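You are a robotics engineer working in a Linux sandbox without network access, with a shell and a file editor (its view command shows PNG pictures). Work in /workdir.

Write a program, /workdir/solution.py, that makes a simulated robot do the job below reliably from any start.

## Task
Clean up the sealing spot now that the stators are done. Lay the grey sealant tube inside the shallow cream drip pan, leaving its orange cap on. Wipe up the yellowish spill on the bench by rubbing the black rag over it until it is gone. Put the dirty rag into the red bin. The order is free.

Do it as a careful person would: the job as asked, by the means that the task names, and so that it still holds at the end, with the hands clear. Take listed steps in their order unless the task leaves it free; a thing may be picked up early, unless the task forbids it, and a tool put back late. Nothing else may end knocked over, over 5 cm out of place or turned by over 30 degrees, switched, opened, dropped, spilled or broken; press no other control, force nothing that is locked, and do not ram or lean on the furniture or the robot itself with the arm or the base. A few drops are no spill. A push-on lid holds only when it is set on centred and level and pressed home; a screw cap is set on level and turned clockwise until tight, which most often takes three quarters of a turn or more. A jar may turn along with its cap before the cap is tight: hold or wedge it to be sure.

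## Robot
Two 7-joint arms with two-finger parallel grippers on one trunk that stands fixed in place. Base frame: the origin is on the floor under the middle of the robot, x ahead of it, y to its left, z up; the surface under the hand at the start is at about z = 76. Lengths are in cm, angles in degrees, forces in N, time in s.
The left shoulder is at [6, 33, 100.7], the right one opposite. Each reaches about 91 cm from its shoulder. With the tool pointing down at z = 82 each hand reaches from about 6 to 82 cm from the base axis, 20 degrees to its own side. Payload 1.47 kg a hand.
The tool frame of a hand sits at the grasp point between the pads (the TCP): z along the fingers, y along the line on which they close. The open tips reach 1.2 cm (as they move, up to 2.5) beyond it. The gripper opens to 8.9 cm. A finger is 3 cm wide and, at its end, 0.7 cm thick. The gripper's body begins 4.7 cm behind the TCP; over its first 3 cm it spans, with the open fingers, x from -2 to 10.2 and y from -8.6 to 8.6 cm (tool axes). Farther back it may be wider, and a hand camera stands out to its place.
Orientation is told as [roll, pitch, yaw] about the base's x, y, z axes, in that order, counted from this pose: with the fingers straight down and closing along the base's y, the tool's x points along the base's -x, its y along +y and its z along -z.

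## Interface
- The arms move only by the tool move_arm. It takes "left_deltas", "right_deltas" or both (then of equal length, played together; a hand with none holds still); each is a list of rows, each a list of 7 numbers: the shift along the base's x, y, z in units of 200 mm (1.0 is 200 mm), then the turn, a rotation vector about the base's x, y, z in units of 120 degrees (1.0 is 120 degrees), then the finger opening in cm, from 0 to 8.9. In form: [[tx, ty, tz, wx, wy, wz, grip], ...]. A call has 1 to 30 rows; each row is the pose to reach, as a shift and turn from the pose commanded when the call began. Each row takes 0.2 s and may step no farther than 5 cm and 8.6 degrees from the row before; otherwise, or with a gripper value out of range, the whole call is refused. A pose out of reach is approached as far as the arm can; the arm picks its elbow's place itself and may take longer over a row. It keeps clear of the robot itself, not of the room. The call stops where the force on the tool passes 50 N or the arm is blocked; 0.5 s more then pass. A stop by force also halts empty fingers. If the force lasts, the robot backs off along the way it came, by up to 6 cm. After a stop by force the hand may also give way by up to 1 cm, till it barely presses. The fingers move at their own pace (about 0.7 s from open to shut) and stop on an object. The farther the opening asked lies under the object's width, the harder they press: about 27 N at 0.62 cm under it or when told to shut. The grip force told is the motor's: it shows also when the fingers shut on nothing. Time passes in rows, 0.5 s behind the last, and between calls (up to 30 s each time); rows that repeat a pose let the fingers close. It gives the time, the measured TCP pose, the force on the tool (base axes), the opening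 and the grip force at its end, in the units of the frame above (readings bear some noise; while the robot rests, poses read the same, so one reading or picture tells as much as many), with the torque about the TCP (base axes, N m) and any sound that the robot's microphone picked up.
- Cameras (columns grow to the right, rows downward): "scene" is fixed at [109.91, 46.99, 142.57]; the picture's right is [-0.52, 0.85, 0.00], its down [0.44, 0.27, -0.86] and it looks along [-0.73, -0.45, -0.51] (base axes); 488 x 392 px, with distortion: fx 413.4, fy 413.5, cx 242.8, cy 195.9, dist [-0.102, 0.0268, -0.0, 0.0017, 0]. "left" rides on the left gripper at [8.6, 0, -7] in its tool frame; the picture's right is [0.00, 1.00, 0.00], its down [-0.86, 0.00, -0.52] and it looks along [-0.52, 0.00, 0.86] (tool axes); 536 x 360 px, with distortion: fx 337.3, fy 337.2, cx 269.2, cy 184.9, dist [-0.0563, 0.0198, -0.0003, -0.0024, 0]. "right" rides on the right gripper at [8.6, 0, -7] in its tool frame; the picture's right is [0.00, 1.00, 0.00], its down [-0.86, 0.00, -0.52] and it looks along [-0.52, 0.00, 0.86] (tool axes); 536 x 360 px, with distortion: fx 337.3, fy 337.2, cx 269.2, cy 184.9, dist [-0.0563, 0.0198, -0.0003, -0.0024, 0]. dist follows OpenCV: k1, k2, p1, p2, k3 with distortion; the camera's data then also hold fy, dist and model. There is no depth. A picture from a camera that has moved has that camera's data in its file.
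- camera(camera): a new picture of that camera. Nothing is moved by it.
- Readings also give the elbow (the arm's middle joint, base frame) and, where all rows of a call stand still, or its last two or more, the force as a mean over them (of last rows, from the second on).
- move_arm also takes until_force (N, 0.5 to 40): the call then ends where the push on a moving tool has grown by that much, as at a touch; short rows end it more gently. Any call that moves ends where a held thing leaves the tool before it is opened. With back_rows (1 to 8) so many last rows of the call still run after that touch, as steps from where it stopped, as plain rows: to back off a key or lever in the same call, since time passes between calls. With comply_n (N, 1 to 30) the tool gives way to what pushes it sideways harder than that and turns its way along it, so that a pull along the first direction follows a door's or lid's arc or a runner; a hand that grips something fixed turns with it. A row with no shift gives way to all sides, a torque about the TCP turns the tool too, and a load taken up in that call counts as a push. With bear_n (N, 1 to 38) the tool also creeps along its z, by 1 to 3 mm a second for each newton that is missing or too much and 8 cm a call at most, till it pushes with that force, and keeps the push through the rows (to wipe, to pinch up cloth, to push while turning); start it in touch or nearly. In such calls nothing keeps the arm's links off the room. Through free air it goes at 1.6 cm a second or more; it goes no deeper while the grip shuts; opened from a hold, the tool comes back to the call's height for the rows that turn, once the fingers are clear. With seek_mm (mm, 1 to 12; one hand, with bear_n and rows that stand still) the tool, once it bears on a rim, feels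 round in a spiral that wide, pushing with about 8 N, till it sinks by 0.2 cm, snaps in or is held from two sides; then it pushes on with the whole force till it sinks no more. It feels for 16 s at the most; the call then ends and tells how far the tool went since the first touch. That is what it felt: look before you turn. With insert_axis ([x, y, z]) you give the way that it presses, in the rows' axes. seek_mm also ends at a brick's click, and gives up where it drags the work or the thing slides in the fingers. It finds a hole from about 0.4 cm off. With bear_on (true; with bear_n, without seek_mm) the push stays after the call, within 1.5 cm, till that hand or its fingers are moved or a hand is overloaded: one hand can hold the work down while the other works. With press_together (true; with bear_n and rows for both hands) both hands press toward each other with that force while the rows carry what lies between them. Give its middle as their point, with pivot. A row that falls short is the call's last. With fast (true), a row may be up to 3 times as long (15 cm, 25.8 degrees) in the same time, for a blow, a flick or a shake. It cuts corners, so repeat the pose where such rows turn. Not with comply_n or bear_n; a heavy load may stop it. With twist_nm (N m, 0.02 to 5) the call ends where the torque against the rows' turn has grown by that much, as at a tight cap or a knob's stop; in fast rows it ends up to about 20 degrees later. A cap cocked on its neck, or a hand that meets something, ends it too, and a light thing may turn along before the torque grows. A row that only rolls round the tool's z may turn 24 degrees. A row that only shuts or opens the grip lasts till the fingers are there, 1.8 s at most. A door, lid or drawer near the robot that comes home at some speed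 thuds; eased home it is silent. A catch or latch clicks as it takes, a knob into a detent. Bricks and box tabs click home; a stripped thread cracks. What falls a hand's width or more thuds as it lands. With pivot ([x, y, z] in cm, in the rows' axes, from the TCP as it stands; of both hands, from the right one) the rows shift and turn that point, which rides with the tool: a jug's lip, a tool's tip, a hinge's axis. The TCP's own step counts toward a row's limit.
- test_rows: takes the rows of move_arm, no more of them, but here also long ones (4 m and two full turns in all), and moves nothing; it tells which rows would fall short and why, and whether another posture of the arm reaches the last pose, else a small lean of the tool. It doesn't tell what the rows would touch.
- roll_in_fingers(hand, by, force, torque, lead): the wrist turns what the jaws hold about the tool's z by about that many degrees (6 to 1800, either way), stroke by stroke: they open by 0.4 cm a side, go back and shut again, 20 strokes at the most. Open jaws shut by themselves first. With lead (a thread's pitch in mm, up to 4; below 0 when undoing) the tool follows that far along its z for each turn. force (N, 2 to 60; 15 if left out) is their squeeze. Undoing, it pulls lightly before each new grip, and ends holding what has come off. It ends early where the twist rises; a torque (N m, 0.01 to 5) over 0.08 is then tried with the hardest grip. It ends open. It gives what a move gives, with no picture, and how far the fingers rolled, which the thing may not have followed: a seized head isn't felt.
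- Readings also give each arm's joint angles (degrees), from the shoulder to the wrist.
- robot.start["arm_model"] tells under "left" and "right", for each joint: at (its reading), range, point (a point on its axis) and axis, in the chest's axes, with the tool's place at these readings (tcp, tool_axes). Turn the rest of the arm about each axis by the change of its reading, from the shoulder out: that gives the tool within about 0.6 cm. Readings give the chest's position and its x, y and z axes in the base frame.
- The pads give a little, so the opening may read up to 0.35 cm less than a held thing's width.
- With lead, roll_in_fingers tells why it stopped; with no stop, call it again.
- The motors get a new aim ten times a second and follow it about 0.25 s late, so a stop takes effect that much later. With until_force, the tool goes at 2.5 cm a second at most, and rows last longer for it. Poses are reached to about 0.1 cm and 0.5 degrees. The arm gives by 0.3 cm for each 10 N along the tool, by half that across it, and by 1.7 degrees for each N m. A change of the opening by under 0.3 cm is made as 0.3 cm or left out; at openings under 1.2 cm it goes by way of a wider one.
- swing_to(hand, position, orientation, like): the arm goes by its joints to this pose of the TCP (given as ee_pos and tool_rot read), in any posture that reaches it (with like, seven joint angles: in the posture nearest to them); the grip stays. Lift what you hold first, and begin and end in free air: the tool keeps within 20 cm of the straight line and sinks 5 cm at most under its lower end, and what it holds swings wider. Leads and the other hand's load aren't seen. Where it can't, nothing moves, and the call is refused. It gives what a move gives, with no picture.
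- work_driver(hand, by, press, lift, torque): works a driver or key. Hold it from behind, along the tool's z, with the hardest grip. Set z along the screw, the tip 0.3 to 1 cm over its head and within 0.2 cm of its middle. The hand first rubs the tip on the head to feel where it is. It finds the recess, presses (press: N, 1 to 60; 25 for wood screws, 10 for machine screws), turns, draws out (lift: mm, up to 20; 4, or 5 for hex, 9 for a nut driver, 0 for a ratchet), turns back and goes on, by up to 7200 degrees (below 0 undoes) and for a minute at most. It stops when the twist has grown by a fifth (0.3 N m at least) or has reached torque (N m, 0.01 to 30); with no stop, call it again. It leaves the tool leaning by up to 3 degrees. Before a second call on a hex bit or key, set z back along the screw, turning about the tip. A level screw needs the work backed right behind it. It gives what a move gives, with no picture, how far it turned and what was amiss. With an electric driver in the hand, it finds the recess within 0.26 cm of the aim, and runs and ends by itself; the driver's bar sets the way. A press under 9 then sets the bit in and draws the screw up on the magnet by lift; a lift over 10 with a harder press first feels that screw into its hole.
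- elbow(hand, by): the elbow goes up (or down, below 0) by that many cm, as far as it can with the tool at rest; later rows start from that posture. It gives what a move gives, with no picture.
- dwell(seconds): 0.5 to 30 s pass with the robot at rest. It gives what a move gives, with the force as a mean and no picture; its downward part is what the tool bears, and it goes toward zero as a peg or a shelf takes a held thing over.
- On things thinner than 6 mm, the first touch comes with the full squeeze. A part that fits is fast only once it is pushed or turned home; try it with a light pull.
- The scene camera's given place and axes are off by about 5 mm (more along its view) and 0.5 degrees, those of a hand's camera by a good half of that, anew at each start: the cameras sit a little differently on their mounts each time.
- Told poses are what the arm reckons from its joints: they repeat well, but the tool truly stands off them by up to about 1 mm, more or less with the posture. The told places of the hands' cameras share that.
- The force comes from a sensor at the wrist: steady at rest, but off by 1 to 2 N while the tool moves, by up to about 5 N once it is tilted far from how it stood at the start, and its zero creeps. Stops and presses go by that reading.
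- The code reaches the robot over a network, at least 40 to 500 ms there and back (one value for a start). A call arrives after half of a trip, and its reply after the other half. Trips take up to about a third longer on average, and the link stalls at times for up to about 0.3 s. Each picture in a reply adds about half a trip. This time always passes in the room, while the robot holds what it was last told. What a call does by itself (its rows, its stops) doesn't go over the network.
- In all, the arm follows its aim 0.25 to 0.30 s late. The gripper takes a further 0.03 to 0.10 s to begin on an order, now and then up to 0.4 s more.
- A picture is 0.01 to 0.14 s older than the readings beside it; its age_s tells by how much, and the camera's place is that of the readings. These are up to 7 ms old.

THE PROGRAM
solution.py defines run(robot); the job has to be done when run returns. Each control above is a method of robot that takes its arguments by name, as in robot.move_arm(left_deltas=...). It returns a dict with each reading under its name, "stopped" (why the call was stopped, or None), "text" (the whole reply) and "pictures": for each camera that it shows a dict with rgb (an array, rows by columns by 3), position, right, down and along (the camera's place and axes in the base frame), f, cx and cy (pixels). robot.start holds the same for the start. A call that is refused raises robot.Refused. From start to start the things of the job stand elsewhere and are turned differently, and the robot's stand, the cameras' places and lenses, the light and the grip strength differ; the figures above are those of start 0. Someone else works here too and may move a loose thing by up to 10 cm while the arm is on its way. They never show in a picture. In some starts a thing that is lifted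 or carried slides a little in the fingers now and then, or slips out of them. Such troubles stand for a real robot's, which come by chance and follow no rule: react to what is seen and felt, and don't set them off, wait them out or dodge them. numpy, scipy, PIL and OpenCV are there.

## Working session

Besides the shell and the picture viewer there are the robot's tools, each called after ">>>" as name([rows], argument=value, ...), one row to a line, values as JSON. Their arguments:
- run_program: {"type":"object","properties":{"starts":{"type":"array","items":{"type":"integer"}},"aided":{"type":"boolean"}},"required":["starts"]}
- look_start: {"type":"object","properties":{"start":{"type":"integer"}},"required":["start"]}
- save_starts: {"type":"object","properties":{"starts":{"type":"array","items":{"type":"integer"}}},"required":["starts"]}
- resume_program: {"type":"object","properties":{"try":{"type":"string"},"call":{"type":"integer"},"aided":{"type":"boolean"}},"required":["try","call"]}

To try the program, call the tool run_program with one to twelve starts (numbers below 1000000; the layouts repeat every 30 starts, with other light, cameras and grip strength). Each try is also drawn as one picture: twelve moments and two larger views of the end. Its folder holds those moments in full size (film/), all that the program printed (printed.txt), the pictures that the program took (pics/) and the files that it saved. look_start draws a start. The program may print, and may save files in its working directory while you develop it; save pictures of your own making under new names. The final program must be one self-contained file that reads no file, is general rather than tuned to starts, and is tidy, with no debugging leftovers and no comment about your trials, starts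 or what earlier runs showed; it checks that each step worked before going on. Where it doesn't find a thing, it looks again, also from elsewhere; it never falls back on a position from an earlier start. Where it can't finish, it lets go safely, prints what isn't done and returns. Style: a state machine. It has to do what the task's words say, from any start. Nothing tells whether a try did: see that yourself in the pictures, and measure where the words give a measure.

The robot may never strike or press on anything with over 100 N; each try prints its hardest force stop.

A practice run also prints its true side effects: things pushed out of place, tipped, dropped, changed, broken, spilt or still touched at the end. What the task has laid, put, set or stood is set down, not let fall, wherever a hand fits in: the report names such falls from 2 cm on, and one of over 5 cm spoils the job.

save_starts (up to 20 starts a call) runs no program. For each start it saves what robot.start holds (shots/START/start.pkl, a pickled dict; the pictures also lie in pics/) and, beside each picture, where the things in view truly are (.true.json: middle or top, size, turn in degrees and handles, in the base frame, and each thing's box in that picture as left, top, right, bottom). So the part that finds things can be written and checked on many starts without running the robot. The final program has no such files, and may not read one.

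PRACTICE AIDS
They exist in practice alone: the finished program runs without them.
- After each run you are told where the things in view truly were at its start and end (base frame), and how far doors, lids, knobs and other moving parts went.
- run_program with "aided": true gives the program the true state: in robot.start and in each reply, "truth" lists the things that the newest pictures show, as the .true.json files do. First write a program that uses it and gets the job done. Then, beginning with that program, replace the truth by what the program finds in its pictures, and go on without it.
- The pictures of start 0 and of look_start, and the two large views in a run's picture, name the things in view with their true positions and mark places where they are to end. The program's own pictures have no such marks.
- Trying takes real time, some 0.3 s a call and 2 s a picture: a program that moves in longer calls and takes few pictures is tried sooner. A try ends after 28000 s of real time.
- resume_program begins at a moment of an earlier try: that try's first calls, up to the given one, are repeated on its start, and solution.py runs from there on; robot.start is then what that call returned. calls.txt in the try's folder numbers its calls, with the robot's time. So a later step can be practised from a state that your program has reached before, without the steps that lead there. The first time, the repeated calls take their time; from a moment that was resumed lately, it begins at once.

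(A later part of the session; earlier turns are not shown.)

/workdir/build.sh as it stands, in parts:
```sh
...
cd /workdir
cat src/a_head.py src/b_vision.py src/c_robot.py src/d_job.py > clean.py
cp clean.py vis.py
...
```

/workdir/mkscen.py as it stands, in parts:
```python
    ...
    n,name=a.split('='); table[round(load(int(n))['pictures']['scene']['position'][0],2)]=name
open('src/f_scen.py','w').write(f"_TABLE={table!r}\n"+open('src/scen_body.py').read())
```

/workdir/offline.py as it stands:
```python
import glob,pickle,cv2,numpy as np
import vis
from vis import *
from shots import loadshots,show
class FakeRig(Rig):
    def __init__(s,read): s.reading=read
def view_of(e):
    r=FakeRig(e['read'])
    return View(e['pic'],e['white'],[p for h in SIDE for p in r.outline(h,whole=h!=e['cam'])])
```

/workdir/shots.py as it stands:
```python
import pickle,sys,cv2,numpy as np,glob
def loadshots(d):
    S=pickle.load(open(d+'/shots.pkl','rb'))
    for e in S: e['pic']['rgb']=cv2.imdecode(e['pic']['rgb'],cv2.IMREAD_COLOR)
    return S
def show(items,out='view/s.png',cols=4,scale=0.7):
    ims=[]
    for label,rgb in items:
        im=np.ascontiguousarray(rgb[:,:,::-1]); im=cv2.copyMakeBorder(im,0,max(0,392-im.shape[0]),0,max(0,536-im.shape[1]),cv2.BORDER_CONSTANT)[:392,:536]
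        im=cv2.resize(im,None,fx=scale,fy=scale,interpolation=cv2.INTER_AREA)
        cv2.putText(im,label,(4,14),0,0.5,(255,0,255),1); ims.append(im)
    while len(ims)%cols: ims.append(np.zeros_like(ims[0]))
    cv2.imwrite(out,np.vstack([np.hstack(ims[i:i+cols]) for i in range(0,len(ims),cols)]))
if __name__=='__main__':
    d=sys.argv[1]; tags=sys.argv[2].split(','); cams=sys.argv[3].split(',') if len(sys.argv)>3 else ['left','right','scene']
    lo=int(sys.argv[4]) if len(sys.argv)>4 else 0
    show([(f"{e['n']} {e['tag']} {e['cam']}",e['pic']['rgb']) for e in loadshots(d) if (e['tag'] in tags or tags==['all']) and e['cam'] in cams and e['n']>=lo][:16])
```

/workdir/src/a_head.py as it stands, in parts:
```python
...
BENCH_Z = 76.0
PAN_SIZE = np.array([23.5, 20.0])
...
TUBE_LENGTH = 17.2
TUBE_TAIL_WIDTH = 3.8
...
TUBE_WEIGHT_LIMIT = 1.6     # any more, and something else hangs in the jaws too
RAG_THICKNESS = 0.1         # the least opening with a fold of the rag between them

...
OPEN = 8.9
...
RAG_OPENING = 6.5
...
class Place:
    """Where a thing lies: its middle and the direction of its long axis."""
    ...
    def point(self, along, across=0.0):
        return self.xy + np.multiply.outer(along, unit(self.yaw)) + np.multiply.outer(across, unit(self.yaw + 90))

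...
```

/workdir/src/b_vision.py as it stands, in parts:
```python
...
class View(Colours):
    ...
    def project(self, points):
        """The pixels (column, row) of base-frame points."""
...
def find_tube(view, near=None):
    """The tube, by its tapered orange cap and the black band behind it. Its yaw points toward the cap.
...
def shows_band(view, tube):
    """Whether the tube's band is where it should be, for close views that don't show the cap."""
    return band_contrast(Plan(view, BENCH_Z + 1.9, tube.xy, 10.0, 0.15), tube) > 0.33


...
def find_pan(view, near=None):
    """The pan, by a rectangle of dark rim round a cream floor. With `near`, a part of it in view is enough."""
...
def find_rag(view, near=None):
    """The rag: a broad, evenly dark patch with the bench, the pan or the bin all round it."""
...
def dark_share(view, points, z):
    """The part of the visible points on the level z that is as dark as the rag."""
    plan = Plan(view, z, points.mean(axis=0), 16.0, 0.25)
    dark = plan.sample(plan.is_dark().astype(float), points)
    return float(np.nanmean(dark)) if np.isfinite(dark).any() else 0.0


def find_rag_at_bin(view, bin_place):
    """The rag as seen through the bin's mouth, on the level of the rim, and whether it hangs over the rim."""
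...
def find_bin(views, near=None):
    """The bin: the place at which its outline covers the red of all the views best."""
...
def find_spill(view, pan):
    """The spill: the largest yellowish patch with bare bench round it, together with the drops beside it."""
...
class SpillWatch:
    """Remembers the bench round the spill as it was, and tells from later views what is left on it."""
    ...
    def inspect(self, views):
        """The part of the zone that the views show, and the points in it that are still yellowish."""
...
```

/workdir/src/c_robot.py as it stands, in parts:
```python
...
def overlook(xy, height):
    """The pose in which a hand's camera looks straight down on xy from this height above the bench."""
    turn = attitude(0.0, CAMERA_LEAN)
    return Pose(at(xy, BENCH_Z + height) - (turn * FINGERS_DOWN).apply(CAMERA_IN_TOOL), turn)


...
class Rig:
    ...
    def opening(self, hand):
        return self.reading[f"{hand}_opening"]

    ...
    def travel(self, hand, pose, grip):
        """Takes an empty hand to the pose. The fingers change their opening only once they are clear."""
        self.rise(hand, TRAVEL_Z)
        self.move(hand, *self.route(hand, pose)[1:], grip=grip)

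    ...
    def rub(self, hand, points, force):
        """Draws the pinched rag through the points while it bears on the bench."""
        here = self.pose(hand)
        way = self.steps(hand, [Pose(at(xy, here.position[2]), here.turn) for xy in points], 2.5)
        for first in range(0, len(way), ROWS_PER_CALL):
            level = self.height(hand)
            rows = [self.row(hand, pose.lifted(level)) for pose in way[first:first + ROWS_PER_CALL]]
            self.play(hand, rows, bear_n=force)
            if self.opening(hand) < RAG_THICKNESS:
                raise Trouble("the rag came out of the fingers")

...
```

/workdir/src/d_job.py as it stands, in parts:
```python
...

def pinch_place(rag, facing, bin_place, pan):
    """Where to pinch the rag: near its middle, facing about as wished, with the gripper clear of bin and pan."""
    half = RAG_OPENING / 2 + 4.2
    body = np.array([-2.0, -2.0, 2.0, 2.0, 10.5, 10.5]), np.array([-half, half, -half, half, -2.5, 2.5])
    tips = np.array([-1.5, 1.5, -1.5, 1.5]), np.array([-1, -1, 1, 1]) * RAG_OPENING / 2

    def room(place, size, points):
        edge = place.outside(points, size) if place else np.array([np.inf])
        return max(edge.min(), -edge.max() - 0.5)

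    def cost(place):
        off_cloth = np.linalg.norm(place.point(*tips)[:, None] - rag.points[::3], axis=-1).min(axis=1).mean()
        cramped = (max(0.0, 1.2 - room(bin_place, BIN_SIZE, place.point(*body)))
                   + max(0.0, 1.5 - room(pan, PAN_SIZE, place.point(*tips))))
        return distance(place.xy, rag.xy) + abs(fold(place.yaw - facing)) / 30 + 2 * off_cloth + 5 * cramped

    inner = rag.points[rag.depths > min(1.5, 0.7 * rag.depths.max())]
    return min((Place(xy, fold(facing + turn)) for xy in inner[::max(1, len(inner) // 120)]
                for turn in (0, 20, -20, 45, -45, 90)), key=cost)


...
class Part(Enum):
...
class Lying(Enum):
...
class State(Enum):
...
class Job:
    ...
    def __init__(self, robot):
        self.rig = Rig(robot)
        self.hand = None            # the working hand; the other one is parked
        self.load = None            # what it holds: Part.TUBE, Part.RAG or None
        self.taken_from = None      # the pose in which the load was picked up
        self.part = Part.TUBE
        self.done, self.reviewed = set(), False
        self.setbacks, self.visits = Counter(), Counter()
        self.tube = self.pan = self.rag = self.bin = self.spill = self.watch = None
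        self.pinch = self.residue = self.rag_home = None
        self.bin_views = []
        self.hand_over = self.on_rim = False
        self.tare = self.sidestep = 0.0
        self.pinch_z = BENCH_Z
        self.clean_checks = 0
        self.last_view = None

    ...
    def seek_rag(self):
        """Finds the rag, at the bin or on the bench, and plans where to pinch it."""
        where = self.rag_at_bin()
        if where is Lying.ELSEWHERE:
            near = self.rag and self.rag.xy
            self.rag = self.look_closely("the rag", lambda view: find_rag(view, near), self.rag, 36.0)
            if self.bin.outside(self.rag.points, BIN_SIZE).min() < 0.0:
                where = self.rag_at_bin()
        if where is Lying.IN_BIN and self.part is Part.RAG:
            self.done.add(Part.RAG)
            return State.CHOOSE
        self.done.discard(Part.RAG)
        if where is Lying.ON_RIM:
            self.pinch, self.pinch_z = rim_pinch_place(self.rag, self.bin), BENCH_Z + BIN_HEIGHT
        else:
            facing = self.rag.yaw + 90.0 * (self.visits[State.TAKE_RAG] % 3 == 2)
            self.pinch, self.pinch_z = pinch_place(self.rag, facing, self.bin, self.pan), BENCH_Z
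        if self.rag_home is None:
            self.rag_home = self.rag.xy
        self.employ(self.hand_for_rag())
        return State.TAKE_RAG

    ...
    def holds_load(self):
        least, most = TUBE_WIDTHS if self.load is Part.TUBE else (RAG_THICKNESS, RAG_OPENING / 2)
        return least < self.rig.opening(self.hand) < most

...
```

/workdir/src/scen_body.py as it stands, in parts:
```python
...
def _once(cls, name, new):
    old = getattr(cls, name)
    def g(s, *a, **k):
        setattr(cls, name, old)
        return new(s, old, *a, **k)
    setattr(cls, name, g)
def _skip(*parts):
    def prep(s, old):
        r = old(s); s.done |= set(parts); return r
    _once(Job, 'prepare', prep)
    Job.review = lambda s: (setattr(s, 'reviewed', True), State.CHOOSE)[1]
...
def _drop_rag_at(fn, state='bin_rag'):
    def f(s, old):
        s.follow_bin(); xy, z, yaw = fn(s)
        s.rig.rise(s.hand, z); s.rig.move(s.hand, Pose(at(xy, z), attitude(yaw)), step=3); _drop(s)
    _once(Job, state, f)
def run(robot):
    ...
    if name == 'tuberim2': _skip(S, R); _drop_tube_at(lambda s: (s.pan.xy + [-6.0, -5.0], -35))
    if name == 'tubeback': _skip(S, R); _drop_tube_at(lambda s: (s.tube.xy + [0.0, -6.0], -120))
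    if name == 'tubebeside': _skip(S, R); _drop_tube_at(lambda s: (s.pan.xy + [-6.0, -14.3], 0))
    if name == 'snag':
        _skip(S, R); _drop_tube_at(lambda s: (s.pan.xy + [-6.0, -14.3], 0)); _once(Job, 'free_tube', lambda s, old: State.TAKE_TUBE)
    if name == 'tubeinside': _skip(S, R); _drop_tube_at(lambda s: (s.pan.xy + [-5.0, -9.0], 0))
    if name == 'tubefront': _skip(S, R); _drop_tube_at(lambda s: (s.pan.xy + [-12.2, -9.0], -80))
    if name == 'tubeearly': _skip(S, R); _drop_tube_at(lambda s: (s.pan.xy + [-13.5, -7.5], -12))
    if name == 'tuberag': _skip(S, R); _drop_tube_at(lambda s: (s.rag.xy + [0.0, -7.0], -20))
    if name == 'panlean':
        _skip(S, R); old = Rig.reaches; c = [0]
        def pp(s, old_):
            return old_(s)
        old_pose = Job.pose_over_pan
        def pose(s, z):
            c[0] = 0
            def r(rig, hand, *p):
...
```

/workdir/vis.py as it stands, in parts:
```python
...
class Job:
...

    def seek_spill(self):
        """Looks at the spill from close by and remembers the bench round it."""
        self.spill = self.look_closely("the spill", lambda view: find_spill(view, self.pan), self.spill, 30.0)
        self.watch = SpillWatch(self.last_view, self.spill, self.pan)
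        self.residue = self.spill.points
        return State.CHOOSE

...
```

```bash
cd /workdir; cat > spillsheet.py <<'EOF'
from offline import *
import sys,re
tiles=[]
for d in sorted(glob.glob(sys.argv[1])):
    S=loadshots(d); log=open(d+'/log.txt').read()
    m=re.findall(r'spill \(([-\d.]+),([-\d.]+)',log)[-1]; c=np.array([float(m[0]),float(m[1])])
    a=[e for e in S if e['tag']=='seek_spill'][-1]; b=[e for e in S if e['tag']=='review'][0]
    col=[]
    for e,boost in ((a,1),(b,1),(b,4)):
        v=view_of(e); st=np.arange(-62,63)*0.15
        xy=np.stack(np.meshgrid(c[0]+st,c[1]+st),-1)
        px=v.project(np.dstack([xy,np.full(xy.shape[:2],76.)])).astype(np.float32)
        im=cv2.remap(e['pic']['rgb'],px,None,cv2.INTER_LINEAR)
        if boost>1:
            lab=cv2.cvtColor(cv2.GaussianBlur(im,(0,0),1.2),cv2.COLOR_RGB2LAB).astype(float)
            lab[...,1:]=128+boost*(lab[...,1:]-np.median(lab[...,1:],axis=(0,1))); im=cv2.cvtColor(lab.clip(0,255).astype(np.uint8),cv2.COLOR_LAB2RGB)
        col.append(im[:,:,::-1])
    t=np.ascontiguousarray(np.vstack(col)); cv2.putText(t,d.split('start')[1],(2,12),0,0.45,(255,0,255),1); tiles.append(t)
    print(d.split('start')[1],re.findall(r'^(?:WIPE|BIN_RAG|SEEK_RAG).*res (\w+)',log,re.M))
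cv2.imwrite('view/s.png',np.hstack(tiles))
EOF
python3 spillsheet.py 'runs/015_*'
```

```text
1009 ['490', '490', '265', '0', '0', '0']
1013 ['484', '484', '372', '0', '0', '0']
1019 ['478', '478', '399', '0', '0', '0']
1020 ['476', '476', '473', '0', '0', '0']
1022 ['499', '499', '434', '0', '0', '0']
1024 ['480', '480', '399', '0', '0', '0']
1025 ['493', '493', '96', '0', '0', '0']
1026 ['469', '469', '405', '0', '0', '0']
1027 ['492', '492', '289', '0', '0', '0']
1028 ['485', '485', '505', '0', '0', '0']
1030 ['486', '486', '499', '0', '0', '0']
1031 ['489', '489', '341', '0', '0', '0']
```

View /workdir/view/s.png

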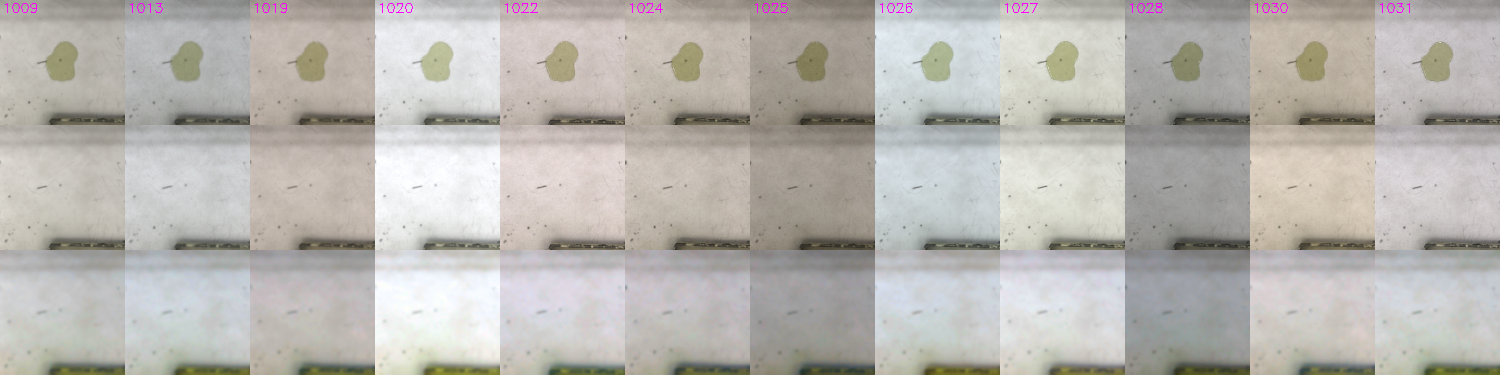

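```bash
cd /workdir; cp -r src src_v2; python3 - <<'EOF'
def sub(path, old, new):
    s=open(path).read(); assert s.count(old)==1,(path,old,s.count(old)); open(path,'w').write(s.replace(old,new))
sub('src/a_head.py','RAG_THICKNESS = 0.1         # the least opening with a fold of the rag between them','RAG_WIDTHS = (0.1, 1.9)     # and with a fold of the rag between them')
sub('src/c_robot.py','self.opening(hand) < RAG_THICKNESS','self.opening(hand) < RAG_WIDTHS[0]')
sub('src/d_job.py','(RAG_THICKNESS, RAG_OPENING / 2)','RAG_WIDTHS')
sub('src/d_job.py','''def pinch_place(rag, facing, bin_place, pan):
    """Where to pinch the rag: near its middle, facing about as wished, with the gripper clear of bin and pan."""''',
'''def pinch_place(rag, facing, bin_place, pan, tube):
    """Where to pinch the rag: near its middle, facing about as wished, and clear of the bin, pan and tube."""''')
sub('src/d_job.py','''    tips = np.array([-1.5, 1.5, -1.5, 1.5]), np.array([-1, -1, 1, 1]) * RAG_OPENING / 2
''','''    tips = np.tile([-1.5, 1.5], 3), np.repeat([-0.5, 0.0, 0.5], 2) * RAG_OPENING
''')
sub('src/d_job.py','''                   + max(0.0, 1.5 - room(pan, PAN_SIZE, place.point(*tips))))
''','''                   + max(0.0, 1.5 - room(pan, PAN_SIZE, place.point(*tips)))
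                   + max(0.0, 1.0 - room(tube, (TUBE_LENGTH, TUBE_TAIL_WIDTH), place.point(*tips))))
''')
sub('src/d_job.py','pinch_place(self.rag, facing, self.bin, self.pan), BENCH_Z','pinch_place(self.rag, facing, self.bin, self.pan, self.tube), BENCH_Z')
sub('src/d_job.py','''        if where is Lying.ELSEWHERE:
            near''','''        if where is Lying.ELSEWHERE or (where is Lying.IN_BIN and self.part is Part.SPILL):
            near''')
sub('src/d_job.py','''        self.tube = self.pan
''','''        self.tube = self.pan        # where to look for it now
''')
sub('src/d_job.py','''        self.rag = self.bin
''','''        self.rag = self.bin         # where to look for it now
''')
sub('src/scen_body.py',"    if name == 'tuberag':","""    if name == 'reopen':
        def rv(s, old): s.done.discard(S); s.clean_checks = 1; s.rig.travel(s.hand, overlook(s.spill.xy, 30.0), OPEN); return State.CHOOSE
        def prep(s, old):
            r = old(s); s.clean_checks = 1; return r
        _once(Job, 'prepare', prep); _once(Job, 'review', rv)
    if name == 'ragontube': _skip(S); _drop_rag_at(lambda s: (s.pan.xy + [-3, -1], 92, 0))
    if name == 'ragontube2':
        _drop_rag_at(lambda s: (s.pan.xy + [-5, 2], 90, 0), 'wipe')
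    if name == 'ragedge': _skip(T, S); _drop_rag_at(lambda s: (s.rag.xy + [-6, 0], 89, 0))
    if name == 'tuberag':""")
EOF
python3 mkscen.py 41=reopen 42=ragontube 43=ragontube2 44=ragedge; ./build.sh dev src/f_scen.py
cat > fuzz.py <<'EOF'
from offline import *
import warnings,traceback
from multiprocessing import Pool
warnings.simplefilter('error')
def job(d):
    out=[];n=0
    for e in loadshots(d)[::3]:
        v=view_of(e); n+=1
        try:
            t=find_tube(v); p=find_pan(v); find_pan(v,Place(np.array([62.,-9]),90.)); r=find_rag(v); s=find_spill(v,p); b=find_bin([v])
            find_tube(v,Place(np.array([44.,-18]),0.)); shows_band(v,Place(np.array([44.,-18]),0.))
            if b: find_rag_at_bin(v,b)
            if r: pinch_place(r,r.yaw,b,p,t); dark_share(v,r.points,77.2)
            if s: SpillWatch(v,s,p).inspect([v])
        except Exception: out.append((d,e['n'],e['cam'],traceback.format_exc()[-400:]))
    return n,out
R=Pool(8).map(job,sorted(glob.glob('runs/01[345]_*')))
print(sum(r[0] for r in R))
for r in R:
    for o in r[1][:2]: print(o)
EOF
timeout 560 python3 fuzz.py
```

```text
1287 clean.py
346Exception ignored in: <_io.FileIO name='runs/013_start30/shots.pkl' mode='rb' closefd=True>
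Traceback (most recent call last):
  File "/workdir/shots.py", line 3, in loadshots
    S=pickle.load(open(d+'/shots.pkl','rb'))
ResourceWarning: unclosed file <_io.BufferedReader name='runs/013_start30/shots.pkl'>
Exception ignored in: <_io.FileIO name='runs/013_start21/shots.pkl' mode='rb' closefd=True>
Traceback (most recent call last):
  File "/workdir/shots.py", line 3, in loadshots
    S=pickle.load(open(d+'/shots.pkl','rb'))
ResourceWarning: unclosed file <_io.BufferedReader name='runs/013_start21/shots.pkl'>
Exception ignored in: <_io.FileIO name='runs/013_start27/shots.pkl' mode='rb' closefd=True>
Traceback (most recent call last):
  File "/workdir/shots.py", line 3, in loadshots
    S=pickle.load(open(d+'/shots.pkl','rb'))
ResourceWarning: unclosed file <_io.BufferedReader name='runs/013_start27/shots.pkl'>
Exception ignored in: <_io.FileIO name='runs/013_start25/shots.pkl' mode='rb' closefd=True>
Traceback (most recent call last):
  File "/workdir/shots.py", line 3, in loadshots
    S=pickle.load(open(d+'/shots.pkl','rb'))
ResourceWarning: unclosed file <_io.BufferedReader name='runs/013_start25/shots.pkl'>
Exception ignored in: <_io.FileIO name='runs/013_start32/shots.pkl' mode='rb' closefd=True>
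Traceback (most recent call last):
  File "/workdir/shots.py", line 3, in loadshots
    S=pickle.load(open(d+'/shots.pkl','rb'))
ResourceWarning: unclosed file <_io.BufferedReader name='runs/013_start32/shots.pkl'>
Exception ignored in: <_io.FileIO name='runs/013_start33/shots.pkl' mode='rb' closefd=True>
Traceback (most recent call last):
  File "/workdir/shots.py", line 3, in loadshots
    S=pickle.load(open(d+'/shots.pkl','rb'))
ResourceWarning: unclosed file <_io.BufferedReader name='runs/013_start33/shots.pkl'>
Exception ignored in: <_io.FileIO name='runs/013_start31/shots.pkl' mode='rb' closefd=True>
Traceback (most recent call last):
  File "/workdir/shots.py", line 3, in loadshots
    S=pickle.load(open(d+'/shots.pkl','rb'))
ResourceWarning: unclosed file <_io.BufferedReader name='runs/013_start31/shots.pkl'>
Exception ignored in: <_io.FileIO name='runs/013_start34/shots.pkl' mode='rb' closefd=True>
Traceback (most recent call last):
  File "/workdir/shots.py", line 3, in loadshots
    S=pickle.load(open(d+'/shots.pkl','rb'))
ResourceWarning: unclosed file <_io.BufferedReader name='runs/013_start34/shots.pkl'>
Exception ignored in: <_io.FileIO name='runs/013_start35/shots.pkl' mode='rb' closefd=True>
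Traceback (most recent call last):
  File "/workdir/shots.py", line 3, in loadshots
    S=pickle.load(open(d+'/shots.pkl','rb'))
ResourceWarning: unclosed file <_io.BufferedReader name='runs/013_start35/shots.pkl'>
Exception ignored in: <_io.FileIO name='runs/013_start36/shots.pkl' mode='rb' closefd=True>
Traceback (most recent call last):
  File "/workdir/shots.py", line 3, in loadshots
    S=pickle.load(open(d+'/shots.pkl','rb'))
ResourceWarning: unclosed file <_io.BufferedReader name='runs/013_start36/shots.pkl'>
Exception ignored in: <_io.FileIO name='runs/013_start37/shots.pkl' mode='rb' closefd=True>
Traceback (most recent call last):
  File "/workdir/shots.py", line 3, in loadshots
    S=pickle.load(open(d+'/shots.pkl','rb'))
ResourceWarning: unclosed file <_io.BufferedReader name='runs/013_start37/shots.pkl'>
Exception ignored in: <_io.FileIO name='runs/014_start25/shots.pkl' mode='rb' closefd=True>
Traceback (most recent call last):
  File "/workdir/shots.py", line 3, in loadshots
    S=pickle.load(open(d+'/shots.pkl','rb'))
ResourceWarning: unclosed file <_io.BufferedReader name='runs/014_start25/shots.pkl'>
Exception ignored in: <_io.FileIO name='runs/014_start31/shots.pkl' mode='rb' closefd=True>
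Traceback (most recent call last):
  File "/workdir/shots.py", line 3, in loadshots
    S=pickle.load(open(d+'/shots.pkl','rb'))
ResourceWarning: unclosed file <_io.BufferedReader name='runs/014_start31/shots.pkl'>
Exception ignored in: <_io.FileIO name='runs/014_start35/shots.pkl' mode='rb' closefd=True>
Traceback (most recent call last):
  File "/workdir/shots.py", line 3, in loadshots
    S=pickle.load(open(d+'/shots.pkl','rb'))
ResourceWarning: unclosed file <_io.BufferedReader name='runs/014_start35/shots.pkl'>
Exception ignored in: <_io.FileIO name='runs/014_start37/shots.pkl' mode='rb' closefd=True>
Traceback (most recent call last):
  File "/workdir/shots.py", line 3, in loadshots
    S=pickle.load(open(d+'/shots.pkl','rb'))
ResourceWarning: unclosed file <_io.BufferedReader name='runs/014_start37/shots.pkl'>
Exception ignored in: <_io.FileIO name='runs/014_start38/shots.pkl' mode='rb' closefd=True>
Traceback (most recent call last):
  File "/workdir/shots.py", line 3, in loadshots
    S=pickle.load(open(d+'/shots.pkl','rb'))
ResourceWarning: unclosed file <_io.BufferedReader name='runs/014_start38/shots.pkl'>
Exception ignored in: <_io.FileIO name='runs/014_start39/shots.pkl' mode='rb' closefd=True>
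Traceback (most recent call last):
  File "/workdir/shots.py", line 3, in loadshots
    S=pickle.load(open(d+'/shots.pkl','rb'))
ResourceWarning: unclosed file <_io.BufferedReader name='runs/014_start39/shots.pkl'>
Exception ignored in: <_io.FileIO name='runs/014_start40/shots.pkl' mode='rb' closefd=True>
Traceback (most recent call last):
  File "/workdir/shots.py", line 3, in loadshots
    S=pickle.load(open(d+'/shots.pkl','rb'))
ResourceWarning: unclosed file <_io.BufferedReader name='runs/014_start40/shots.pkl'>
Exception ignored in: <_io.FileIO name='runs/015_start1009/shots.pkl' mode='rb' closefd=True>
Traceback (most recent call last):
  File "/workdir/shots.py", line 3, in loadshots
    S=pickle.load(open(d+'/shots.pkl','rb'))
ResourceWarning: unclosed file <_io.BufferedReader name='runs/015_start1009/shots.pkl'>
Exception ignored in: <_io.FileIO name='runs/015_start1013/shots.pkl' mode='rb' closefd=True>
Traceback (most recent call last):
  File "/workdir/shots.py", line 3, in loadshots
    S=pickle.load(open(d+'/shots.pkl','rb'))
ResourceWarning: unclosed file <_io.BufferedReader name='runs/015_start1013/shots.pkl'>
Exception ignored in: <_io.FileIO name='runs/015_start1019/shots.pkl' mode='rb' closefd=True>
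Traceback (most recent call last):
  File "/workdir/shots.py", line 3, in loadshots
    S=pickle.load(open(d+'/shots.pkl','rb'))
ResourceWarning: unclosed file <_io.BufferedReader name='runs/015_start1019/shots.pkl'>
Exception ignored in: <_io.FileIO name='runs/015_start1020/shots.pkl' mode='rb' closefd=True>
Traceback (most recent call last):
  File "/workdir/shots.py", line 3, in loadshots
    S=pickle.load(open(d+'/shots.pkl','rb'))
ResourceWarning: unclosed file <_io.BufferedReader name='runs/015_start1020/shots.pkl'>
Exception ignored in: <_io.FileIO name='runs/015_start1022/shots.pkl' mode='rb' closefd=True>
Traceback (most recent call last):
  File "/workdir/shots.py", line 3, in loadshots
    S=pickle.load(open(d+'/shots.pkl','rb'))
ResourceWarning: unclosed file <_io.BufferedReader name='runs/015_start1022/shots.pkl'>
Exception ignored in: <_io.FileIO name='runs/015_start1024/shots.pkl' mode='rb' closefd=True>
Traceback (most recent call last):
  File "/workdir/shots.py", line 3, in loadshots
    S=pickle.load(open(d+'/shots.pkl','rb'))
ResourceWarning: unclosed file <_io.BufferedReader name='runs/015_start1024/shots.pkl'>
Exception ignored in: <_io.FileIO name='runs/015_start1025/shots.pkl' mode='rb' closefd=True>
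Traceback (most recent call last):
  File "/workdir/shots.py", line 3, in loadshots
    S=pickle.load(open(d+'/shots.pkl','rb'))
ResourceWarning: unclosed file <_io.BufferedReader name='runs/015_start1025/shots.pkl'>
Exception ignored in: <_io.FileIO name='runs/015_start1026/shots.pkl' mode='rb' closefd=True>
Traceback (most recent call last):
  File "/workdir/shots.py", line 3, in loadshots
    S=pickle.load(open(d+'/shots.pkl','rb'))
ResourceWarning: unclosed file <_io.BufferedReader name='runs/015_start1026/shots.pkl'>
Exception ignored in: <_io.FileIO name='runs/015_start1027/shots.pkl' mode='rb' closefd=True>
Traceback (most recent call last):
  File "/workdir/shots.py", line 3, in loadshots
    S=pickle.load(open(d+'/shots.pkl','rb'))
ResourceWarning: unclosed file <_io.BufferedReader name='runs/015_start1027/shots.pkl'>
Exception ignored in: <_io.FileIO name='runs/015_start1028/shots.pkl' mode='rb' closefd=True>
Traceback (most recent call last):
  File "/workdir/shots.py", line 3, in loadshots
    S=pickle.load(open(d+'/shots.pkl','rb'))
ResourceWarning: unclosed file <_io.BufferedReader name='runs/015_start1028/shots.pkl'>
Exception ignored in: <_io.FileIO name='runs/015_start1030/shots.pkl' mode='rb' closefd=True>
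Traceback (most recent call last):
  File "/workdir/shots.py", line 3, in loadshots
    S=pickle.load(open(d+'/shots.pkl','rb'))
ResourceWarning: unclosed file <_io.BufferedReader name='runs/015_start1030/shots.pkl'>
Exception ignored in: <_io.FileIO name='runs/015_start1031/shots.pkl' mode='rb' closefd=True>
Traceback (most recent call last):
  File "/workdir/shots.py", line 3, in loadshots
    S=pickle.load(open(d+'/shots.pkl','rb'))
ResourceWarning: unclosed file <_io.BufferedReader name='runs/015_start1031/shots.pkl'>
Exception ignored in: <function Pool.__del__ at 0x7fece6530cc0>
Traceback (most recent call last):
ResourceWarning: unclosed running multiprocessing pool <multiprocessing.pool.Pool state=RUN pool_size=8>
```

>>> run_program(starts=[41,42,43,44], aided=true)

```text
start 41: the program ran to its end; ended at 329 s after 277 calls; force stops 0; side effects: none; picture: runs/016_start41/film.png
truly, at the start (base frame, cm): sealant tube middle [39.3, -23.0, 77.2], turned 0.0 degrees; drip pan middle [57.8, -14.0, 76.8], turned -88.0 degrees; rag middle [40.0, -3.1, 76.9], its own corners [[32.1, -2.0, 76.1], [33.3, -11.1, 76.6], [48.6, -2.2, 77.0], [46.6, 3.3, 76.0]], 59% lying open; reject bin middle [39.1, 18.7, 79.7], turned 86.0 degrees; bare stator middle [50.0, -50.4, 80.2], turned -90.0 degrees; sealed stator middle [39.0, -50.2, 80.2], turned 157.0 degrees; nozzle cap middle [46.1, -23.0, 77.8], turned 0.0 degrees; bare stator middle [49.8, -50.6, 77.4], turned -58.0 degrees; test button middle [56.0, 17.0, 81.4], slid to -0.0 (shut 0.0, open 0.4); bare stator middle [61.0, -50.5, 80.2], turned 160.0 degrees; bare stator middle [38.8, -50.6, 77.4], turned -109.0 degrees; bare stator middle [60.8, -50.5, 77.4], turned -7.0 degrees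; tester power switch middle [60.8, 22.0, 82.2], turned to -0.0 degrees (shut 0.0, open 50.0); sealed stator middle [49.9, -62.4, 80.2], turned -28.0 degrees; grooved block middle [60.0, 3.0, 76.5], turned -90.0 degrees; upper stator tray middle [55.4, -62.4, 80.5], turned -90.0 degrees
truly, at the end (base frame, cm): sealant tube middle [57.6, -13.6, 77.5], turned -53.0 degrees; drip pan middle [57.7, -14.0, 76.8], turned -88.0 degrees; rag middle [40.0, 17.8, 77.7], its own corners [[35.4, 15.1, 77.7], [39.3, 12.9, 76.4], [44.4, 18.2, 76.4], [41.6, 23.2, 76.4]], 27% lying open; reject bin middle [38.9, 17.4, 79.7], turned 85.0 degrees; nozzle cap middle [61.8, -19.0, 78.1], turned -53.0 degrees; rubber stamp middle [36.0, 64.0, 79.9], turned -86.0 degrees; solvent spray trigger middle [80.0, 7.1, 98.5], turned to -0.0 degrees (shut 0.0, open 20.0); grooved block middle [60.0, 3.0, 76.5], turned -90.0 degrees; pad of batch slips middle [37.5, 49.0, 76.4], turned -86.0 degrees; ink pad middle [53.5, 61.5, 76.8], turned -90.0 degrees; parts brush middle [77.0, -10.0, 77.7], turned -82.0 degrees; solvent spray middle [80.5, 3.5, 89.5], turned -82.0 degrees; wash beaker middle [80.0, -23.0, 80.7], turned -90.0 degrees; marker pen middle [52.0, 48.5, 76.9], turned -8.0 degrees; test button middle [56.0, 17.0, 81.4], slid to -0.0 (shut 0.0, open 0.4)
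truly, parts that move: test button slides from 0 (shut) to 4 (open) mm: -0 at the start, -0 to -0 on the way, -0 at the end; tester power switch turns from 0 (shut) to 50 (open) degrees: -0 at the start, -0 to -0 on the way, -0 at the end; solvent spray trigger turns from 0 (shut) to 20 (open) degrees: -0 at the start, -0 to -0 on the way, -0 at the end; tester lid turns from 0 (shut) to 95 (open) degrees: -0 at the start, -0 to -0 on the way, -0 at the end; contact pad slides from 0 (shut) to 3 (open) mm: -0 at the start, -0 to -0 on the way, -0 at the end
scenario reopen
TAKE_RAG: the rag is no longer where it was
TAKE_RAG: the rag is no longer where it was
TAKE_RAG: the rag is no longer where it was
TAKE_RAG: the rag is no longer where it was
TAKE_RAG: the rag is no longer where it was
TAKE_RAG: the rag is no longer where it was
TAKE_RAG: the rag is no longer where it was
TAKE_RAG: the rag is no longer where it was
Done: laying the tube in the drip pan
NOT done: wiping up the spill
Done: putting the rag into the red bin
visits {'SEEK_TUBE': 2, 'SEEK_RAG': 11, 'TAKE_RAG': 9, 'WIPE': 3, 'CHECK_SPILL': 3, 'REVIEW': 2, 'RECOVER': 8} t 328.6

start 42: the program ran to its end; ended at 118 s after 94 calls; force stops 0; side effects: rag was laid on the spill, not wiped over it; picture: runs/016_start42/film.png
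truly, at the start (base frame, cm): sealant tube middle [44.3, -18.0, 77.2], turned 0.0 degrees; drip pan middle [62.7, -9.0, 76.8], turned -89.0 degrees; rag middle [45.0, 1.9, 76.9], its own corners [[37.1, 3.0, 76.1], [38.3, -6.1, 76.6], [53.6, 2.8, 77.0], [51.6, 8.3, 76.0]], 59% lying open; reject bin middle [44.2, 32.4, 79.7], turned 83.0 degrees; nozzle cap middle [51.1, -18.0, 77.8], turned 0.0 degrees; sealed stator middle [44.0, -45.3, 80.2], turned 157.0 degrees; bare stator middle [55.0, -45.4, 80.2], turned -90.0 degrees; bare stator middle [43.8, -45.6, 77.4], turned -109.0 degrees; bare stator middle [54.8, -45.6, 77.4], turned -58.0 degrees; test button middle [61.0, 22.0, 81.4], slid to -0.0 (shut 0.0, open 0.4); bare stator middle [66.0, -45.5, 80.2], turned 160.0 degrees; sealed stator middle [44.0, -57.5, 80.2], turned -62.0 degrees; bare stator middle [65.8, -45.5, 77.4], turned -7.0 degrees; grooved block middle [65.0, 8.0, 76.5], turned -90.0 degrees; sealed stator middle [54.9, -57.4, 80.2], turned -28.0 degrees; bare stator middle [43.8, -57.6, 77.4], turned 28.0 degrees
truly, at the end (base frame, cm): sealant tube middle [62.8, -9.0, 77.5], turned -53.0 degrees; drip pan middle [62.7, -9.0, 76.8], turned -89.0 degrees; rag middle [45.7, 34.4, 77.7], its own corners [[41.4, 33.4, 76.8], [44.0, 26.8, 77.0], [51.7, 33.8, 76.5], [51.1, 40.8, 76.9]], 44% lying open; reject bin middle [44.2, 32.4, 79.7], turned 83.0 degrees; test button middle [61.0, 22.0, 81.4], slid to -0.0 (shut 0.0, open 0.4); rubber stamp middle [41.0, 69.0, 79.9], turned -86.0 degrees; tester lid middle [64.2, 36.5, 84.7], turned to -0.0 degrees (shut 0.0, open 95.0); tester power switch middle [65.8, 27.0, 82.2], turned to -0.0 degrees (shut 0.0, open 50.0); pad of batch slips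 middle [42.5, 54.0, 76.4], turned -86.0 degrees; contact pad middle [64.5, 36.5, 83.7], slid to -0.0 (shut 0.0, open 0.3); ink pad middle [58.5, 66.5, 76.8], turned -90.0 degrees; marker pen middle [57.0, 53.5, 76.9], turned -8.0 degrees; insulation tester middle [68.0, 31.0, 82.7], turned -90.0 degrees; grooved block middle [65.0, 8.0, 76.5], turned -90.0 degrees
truly, parts that move: test button slides from 0 (shut) to 4 (open) mm: -0 at the start, -0 to -0 on the way, -0 at the end; solvent spray trigger turns from 0 (shut) to 20 (open) degrees: -0 at the start, -0 to -0 on the way, -0 at the end; tester power switch turns from 0 (shut) to 50 (open) degrees: -0 at the start, -0 to -0 on the way, -0 at the end; tester lid turns from 0 (shut) to 95 (open) degrees: -0 at the start, -0 to -0 on the way, -0 at the end; contact pad slides from 0 (shut) to 3 (open) mm: -0 at the start, -0 to -0 on the way, -0 at the end
scenario ragontube
BIN_RAG: injected slip
Done: laying the tube in the drip pan
Done: wiping up the spill
Done: putting the rag into the red bin
visits {'SEEK_TUBE': 2, 'SEEK_RAG': 3, 'TAKE_RAG': 2, 'BIN_RAG': 2} t 117.8

start 43: the program ran to its end; ended at 309 s after 179 calls; force stops 0; side effects: none; picture: runs/016_start43/film.png
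truly, at the start (base frame, cm): sealant tube middle [49.3, -18.0, 77.2], turned 0.0 degrees; drip pan middle [67.7, -9.0, 76.8], turned -89.0 degrees; rag middle [50.0, 1.9, 76.9], its own corners [[42.1, 3.0, 76.1], [43.3, -6.1, 76.6], [58.6, 2.8, 77.0], [56.6, 8.3, 76.0]], 59% lying open; reject bin middle [51.0, 33.2, 79.7], turned 91.0 degrees; test button middle [66.0, 22.0, 81.4], slid to -0.0 (shut 0.0, open 0.4); nozzle cap middle [56.1, -18.0, 77.8], turned 0.0 degrees; sealed stator middle [49.0, -45.3, 80.2], turned 157.0 degrees
truly, at the end (base frame, cm): sealant tube middle [67.9, -8.4, 77.5], turned -53.0 degrees; drip pan middle [67.7, -9.0, 76.8], turned -89.0 degrees; rag middle [51.8, 34.6, 77.9], its own corners [[49.8, 31.4, 76.4], [51.0, 28.5, 76.8], [54.9, 34.7, 76.4], [50.4, 38.3, 76.4]], 23% lying open; reject bin middle [51.0, 33.2, 79.7], turned 91.0 degrees; nozzle cap middle [72.0, -13.9, 78.1], turned -53.0 degrees; rubber stamp middle [46.0, 69.0, 79.9], turned -86.0 degrees; solvent spray trigger middle [90.0, 12.1, 98.5], turned to -0.0 degrees (shut 0.0, open 20.0); grooved block middle [70.0, 8.0, 76.5], turned -90.0 degrees; pad of batch slips middle [47.5, 54.0, 76.4], turned -86.0 degrees; parts brush middle [87.0, -5.0, 77.7], turned -82.0 degrees; solvent spray middle [90.5, 8.5, 89.5], turned -82.0 degrees; wash beaker middle [90.0, -18.0, 80.7], turned -90.0 degrees; test button middle [66.0, 22.0, 81.4], slid to -0.0 (shut 0.0, open 0.4); ink pad middle [63.5, 66.5, 76.8], turned -90.0 degrees; marker pen middle [62.0, 53.5, 76.9], turned -8.0 degrees; tester power switch middle [70.8, 27.0, 82.2], turned to -0.0 degrees (shut 0.0, open 50.0)
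truly, parts that move: test button slides from 0 (shut) to 4 (open) mm: -0 at the start, -0 to -0 on the way, -0 at the end; solvent spray trigger turns from 0 (shut) to 20 (open) degrees: -0 at the start, -0 to -0 on the way, -0 at the end; tester power switch turns from 0 (shut) to 50 (open) degrees: -0 at the start, -0 to -0 on the way, -0 at the end; tester lid turns from 0 (shut) to 95 (open) degrees: -0 at the start, -0 to -0 on the way, -0 at the end; contact pad slides from 0 (shut) to 3 (open) mm: -0 at the start, -0 to -0 on the way, -0 at the end; tool drawer slides from 0 (shut) to 300 (open) mm: 0 at the start, 0 to 0 on the way, 0 at the end
scenario ragontube2
WIPE: injected slip
Done: laying the tube in the drip pan
Done: wiping up the spill
Done: putting the rag into the red bin
visits {'SEEK_TUBE': 4, 'APPROACH_TUBE': 2, 'TAKE_TUBE': 2, 'LAY_TUBE': 2, 'SEEK_RAG': 3, 'TAKE_RAG': 2, 'WIPE': 5, 'CHECK_SPILL': 4, 'REVIEW': 2} t 307.5

start 44: the program ran to its end; ended at 95 s after 87 calls; force stops 0; side effects: rag was laid on the spill, not wiped over it; picture: runs/016_start44/film.png
truly, at the start (base frame, cm): sealant tube middle [44.3, -23.0, 77.2], turned 0.0 degrees; drip pan middle [62.7, -14.0, 76.8], turned -89.0 degrees; rag middle [45.0, -3.1, 76.9], its own corners [[37.1, -2.0, 76.1], [38.3, -11.1, 76.6], [53.6, -2.2, 77.0], [51.6, 3.3, 76.0]], 59% lying open; reject bin middle [42.2, 22.2, 79.7], turned 91.0 degrees; nozzle cap middle [51.1, -23.0, 77.8], turned 0.0 degrees; sealed stator middle [44.0, -50.3, 80.2], turned 157.0 degrees; test button middle [61.0, 17.0, 81.4], slid to -0.0 (shut 0.0, open 0.4); bare stator middle [43.8, -50.6, 77.4], turned -109.0 degrees; bare stator middle [55.0, -50.4, 80.2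], turned -90.0 degrees; bare stator middle [54.8, -50.6, 77.4], turned -58.0 degrees; tester power switch middle [65.8, 22.0, 82.2], turned to -0.0 degrees (shut 0.0, open 50.0)
truly, at the end (base frame, cm): sealant tube middle [44.3, -23.0, 77.2], turned 0.0 degrees; drip pan middle [62.7, -14.0, 76.8], turned -89.0 degrees; rag middle [41.4, 22.8, 77.2], its own corners [[47.6, 18.6, 76.6], [44.4, 23.9, 76.5], [34.7, 27.5, 76.5], [34.0, 23.4, 77.1]], 45% lying open; reject bin middle [42.2, 22.2, 79.7], turned 91.0 degrees; test button middle [61.0, 17.0, 81.4], slid to -0.0 (shut 0.0, open 0.4); rubber stamp middle [41.0, 64.0, 79.9], turned -86.0 degrees; tester lid middle [64.2, 31.5, 84.7], turned to -0.0 degrees (shut 0.0, open 95.0); tester power switch middle [65.8, 22.0, 82.2], turned to -0.0 degrees (shut 0.0, open 50.0); contact pad middle [64.5, 31.5, 83.7], slid to -0.0 (shut 0.0, open 0.3); pad of batch slips middle [42.5, 49.0, 76.4], turned -86.0 degrees; ink pad middle [58.5, 61.5, 76.8], turned -90.0 degrees; insulation tester middle [68.0, 26.0, 82.7], turned -90.0 degrees; grooved block middle [65.0, 3.0, 76.5], turned -90.0 degrees; marker pen middle [57.0, 48.5, 76.9], turned -8.0 degrees
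truly, parts that move: test button slides from 0 (shut) to 4 (open) mm: -0 at the start, -0 to -0 on the way, -0 at the end; tester power switch turns from 0 (shut) to 50 (open) degrees: -0 at the start, -0 to -0 on the way, -0 at the end; solvent spray trigger turns from 0 (shut) to 20 (open) degrees: -0 at the start, -0 to -0 on the way, -0 at the end; tester lid turns from 0 (shut) to 95 (open) degrees: -0 at the start, -0 to -0 on the way, -0 at the end; contact pad slides from 0 (shut) to 3 (open) mm: -0 at the start, -0 to -0 on the way, -0 at the end; tool drawer slides from 0 (shut) to 300 (open) mm: 0 at the start, 0 to 0 on the way, 0 at the end
scenario ragedge
BIN_RAG: injected slip
TAKE_RAG: the rag is no longer where it was
Done: laying the tube in the drip pan
Done: wiping up the spill
Done: putting the rag into the red bin
visits {'SEEK_RAG': 4, 'TAKE_RAG': 3, 'BIN_RAG': 2, 'RECOVER': 2} t 94.8
```

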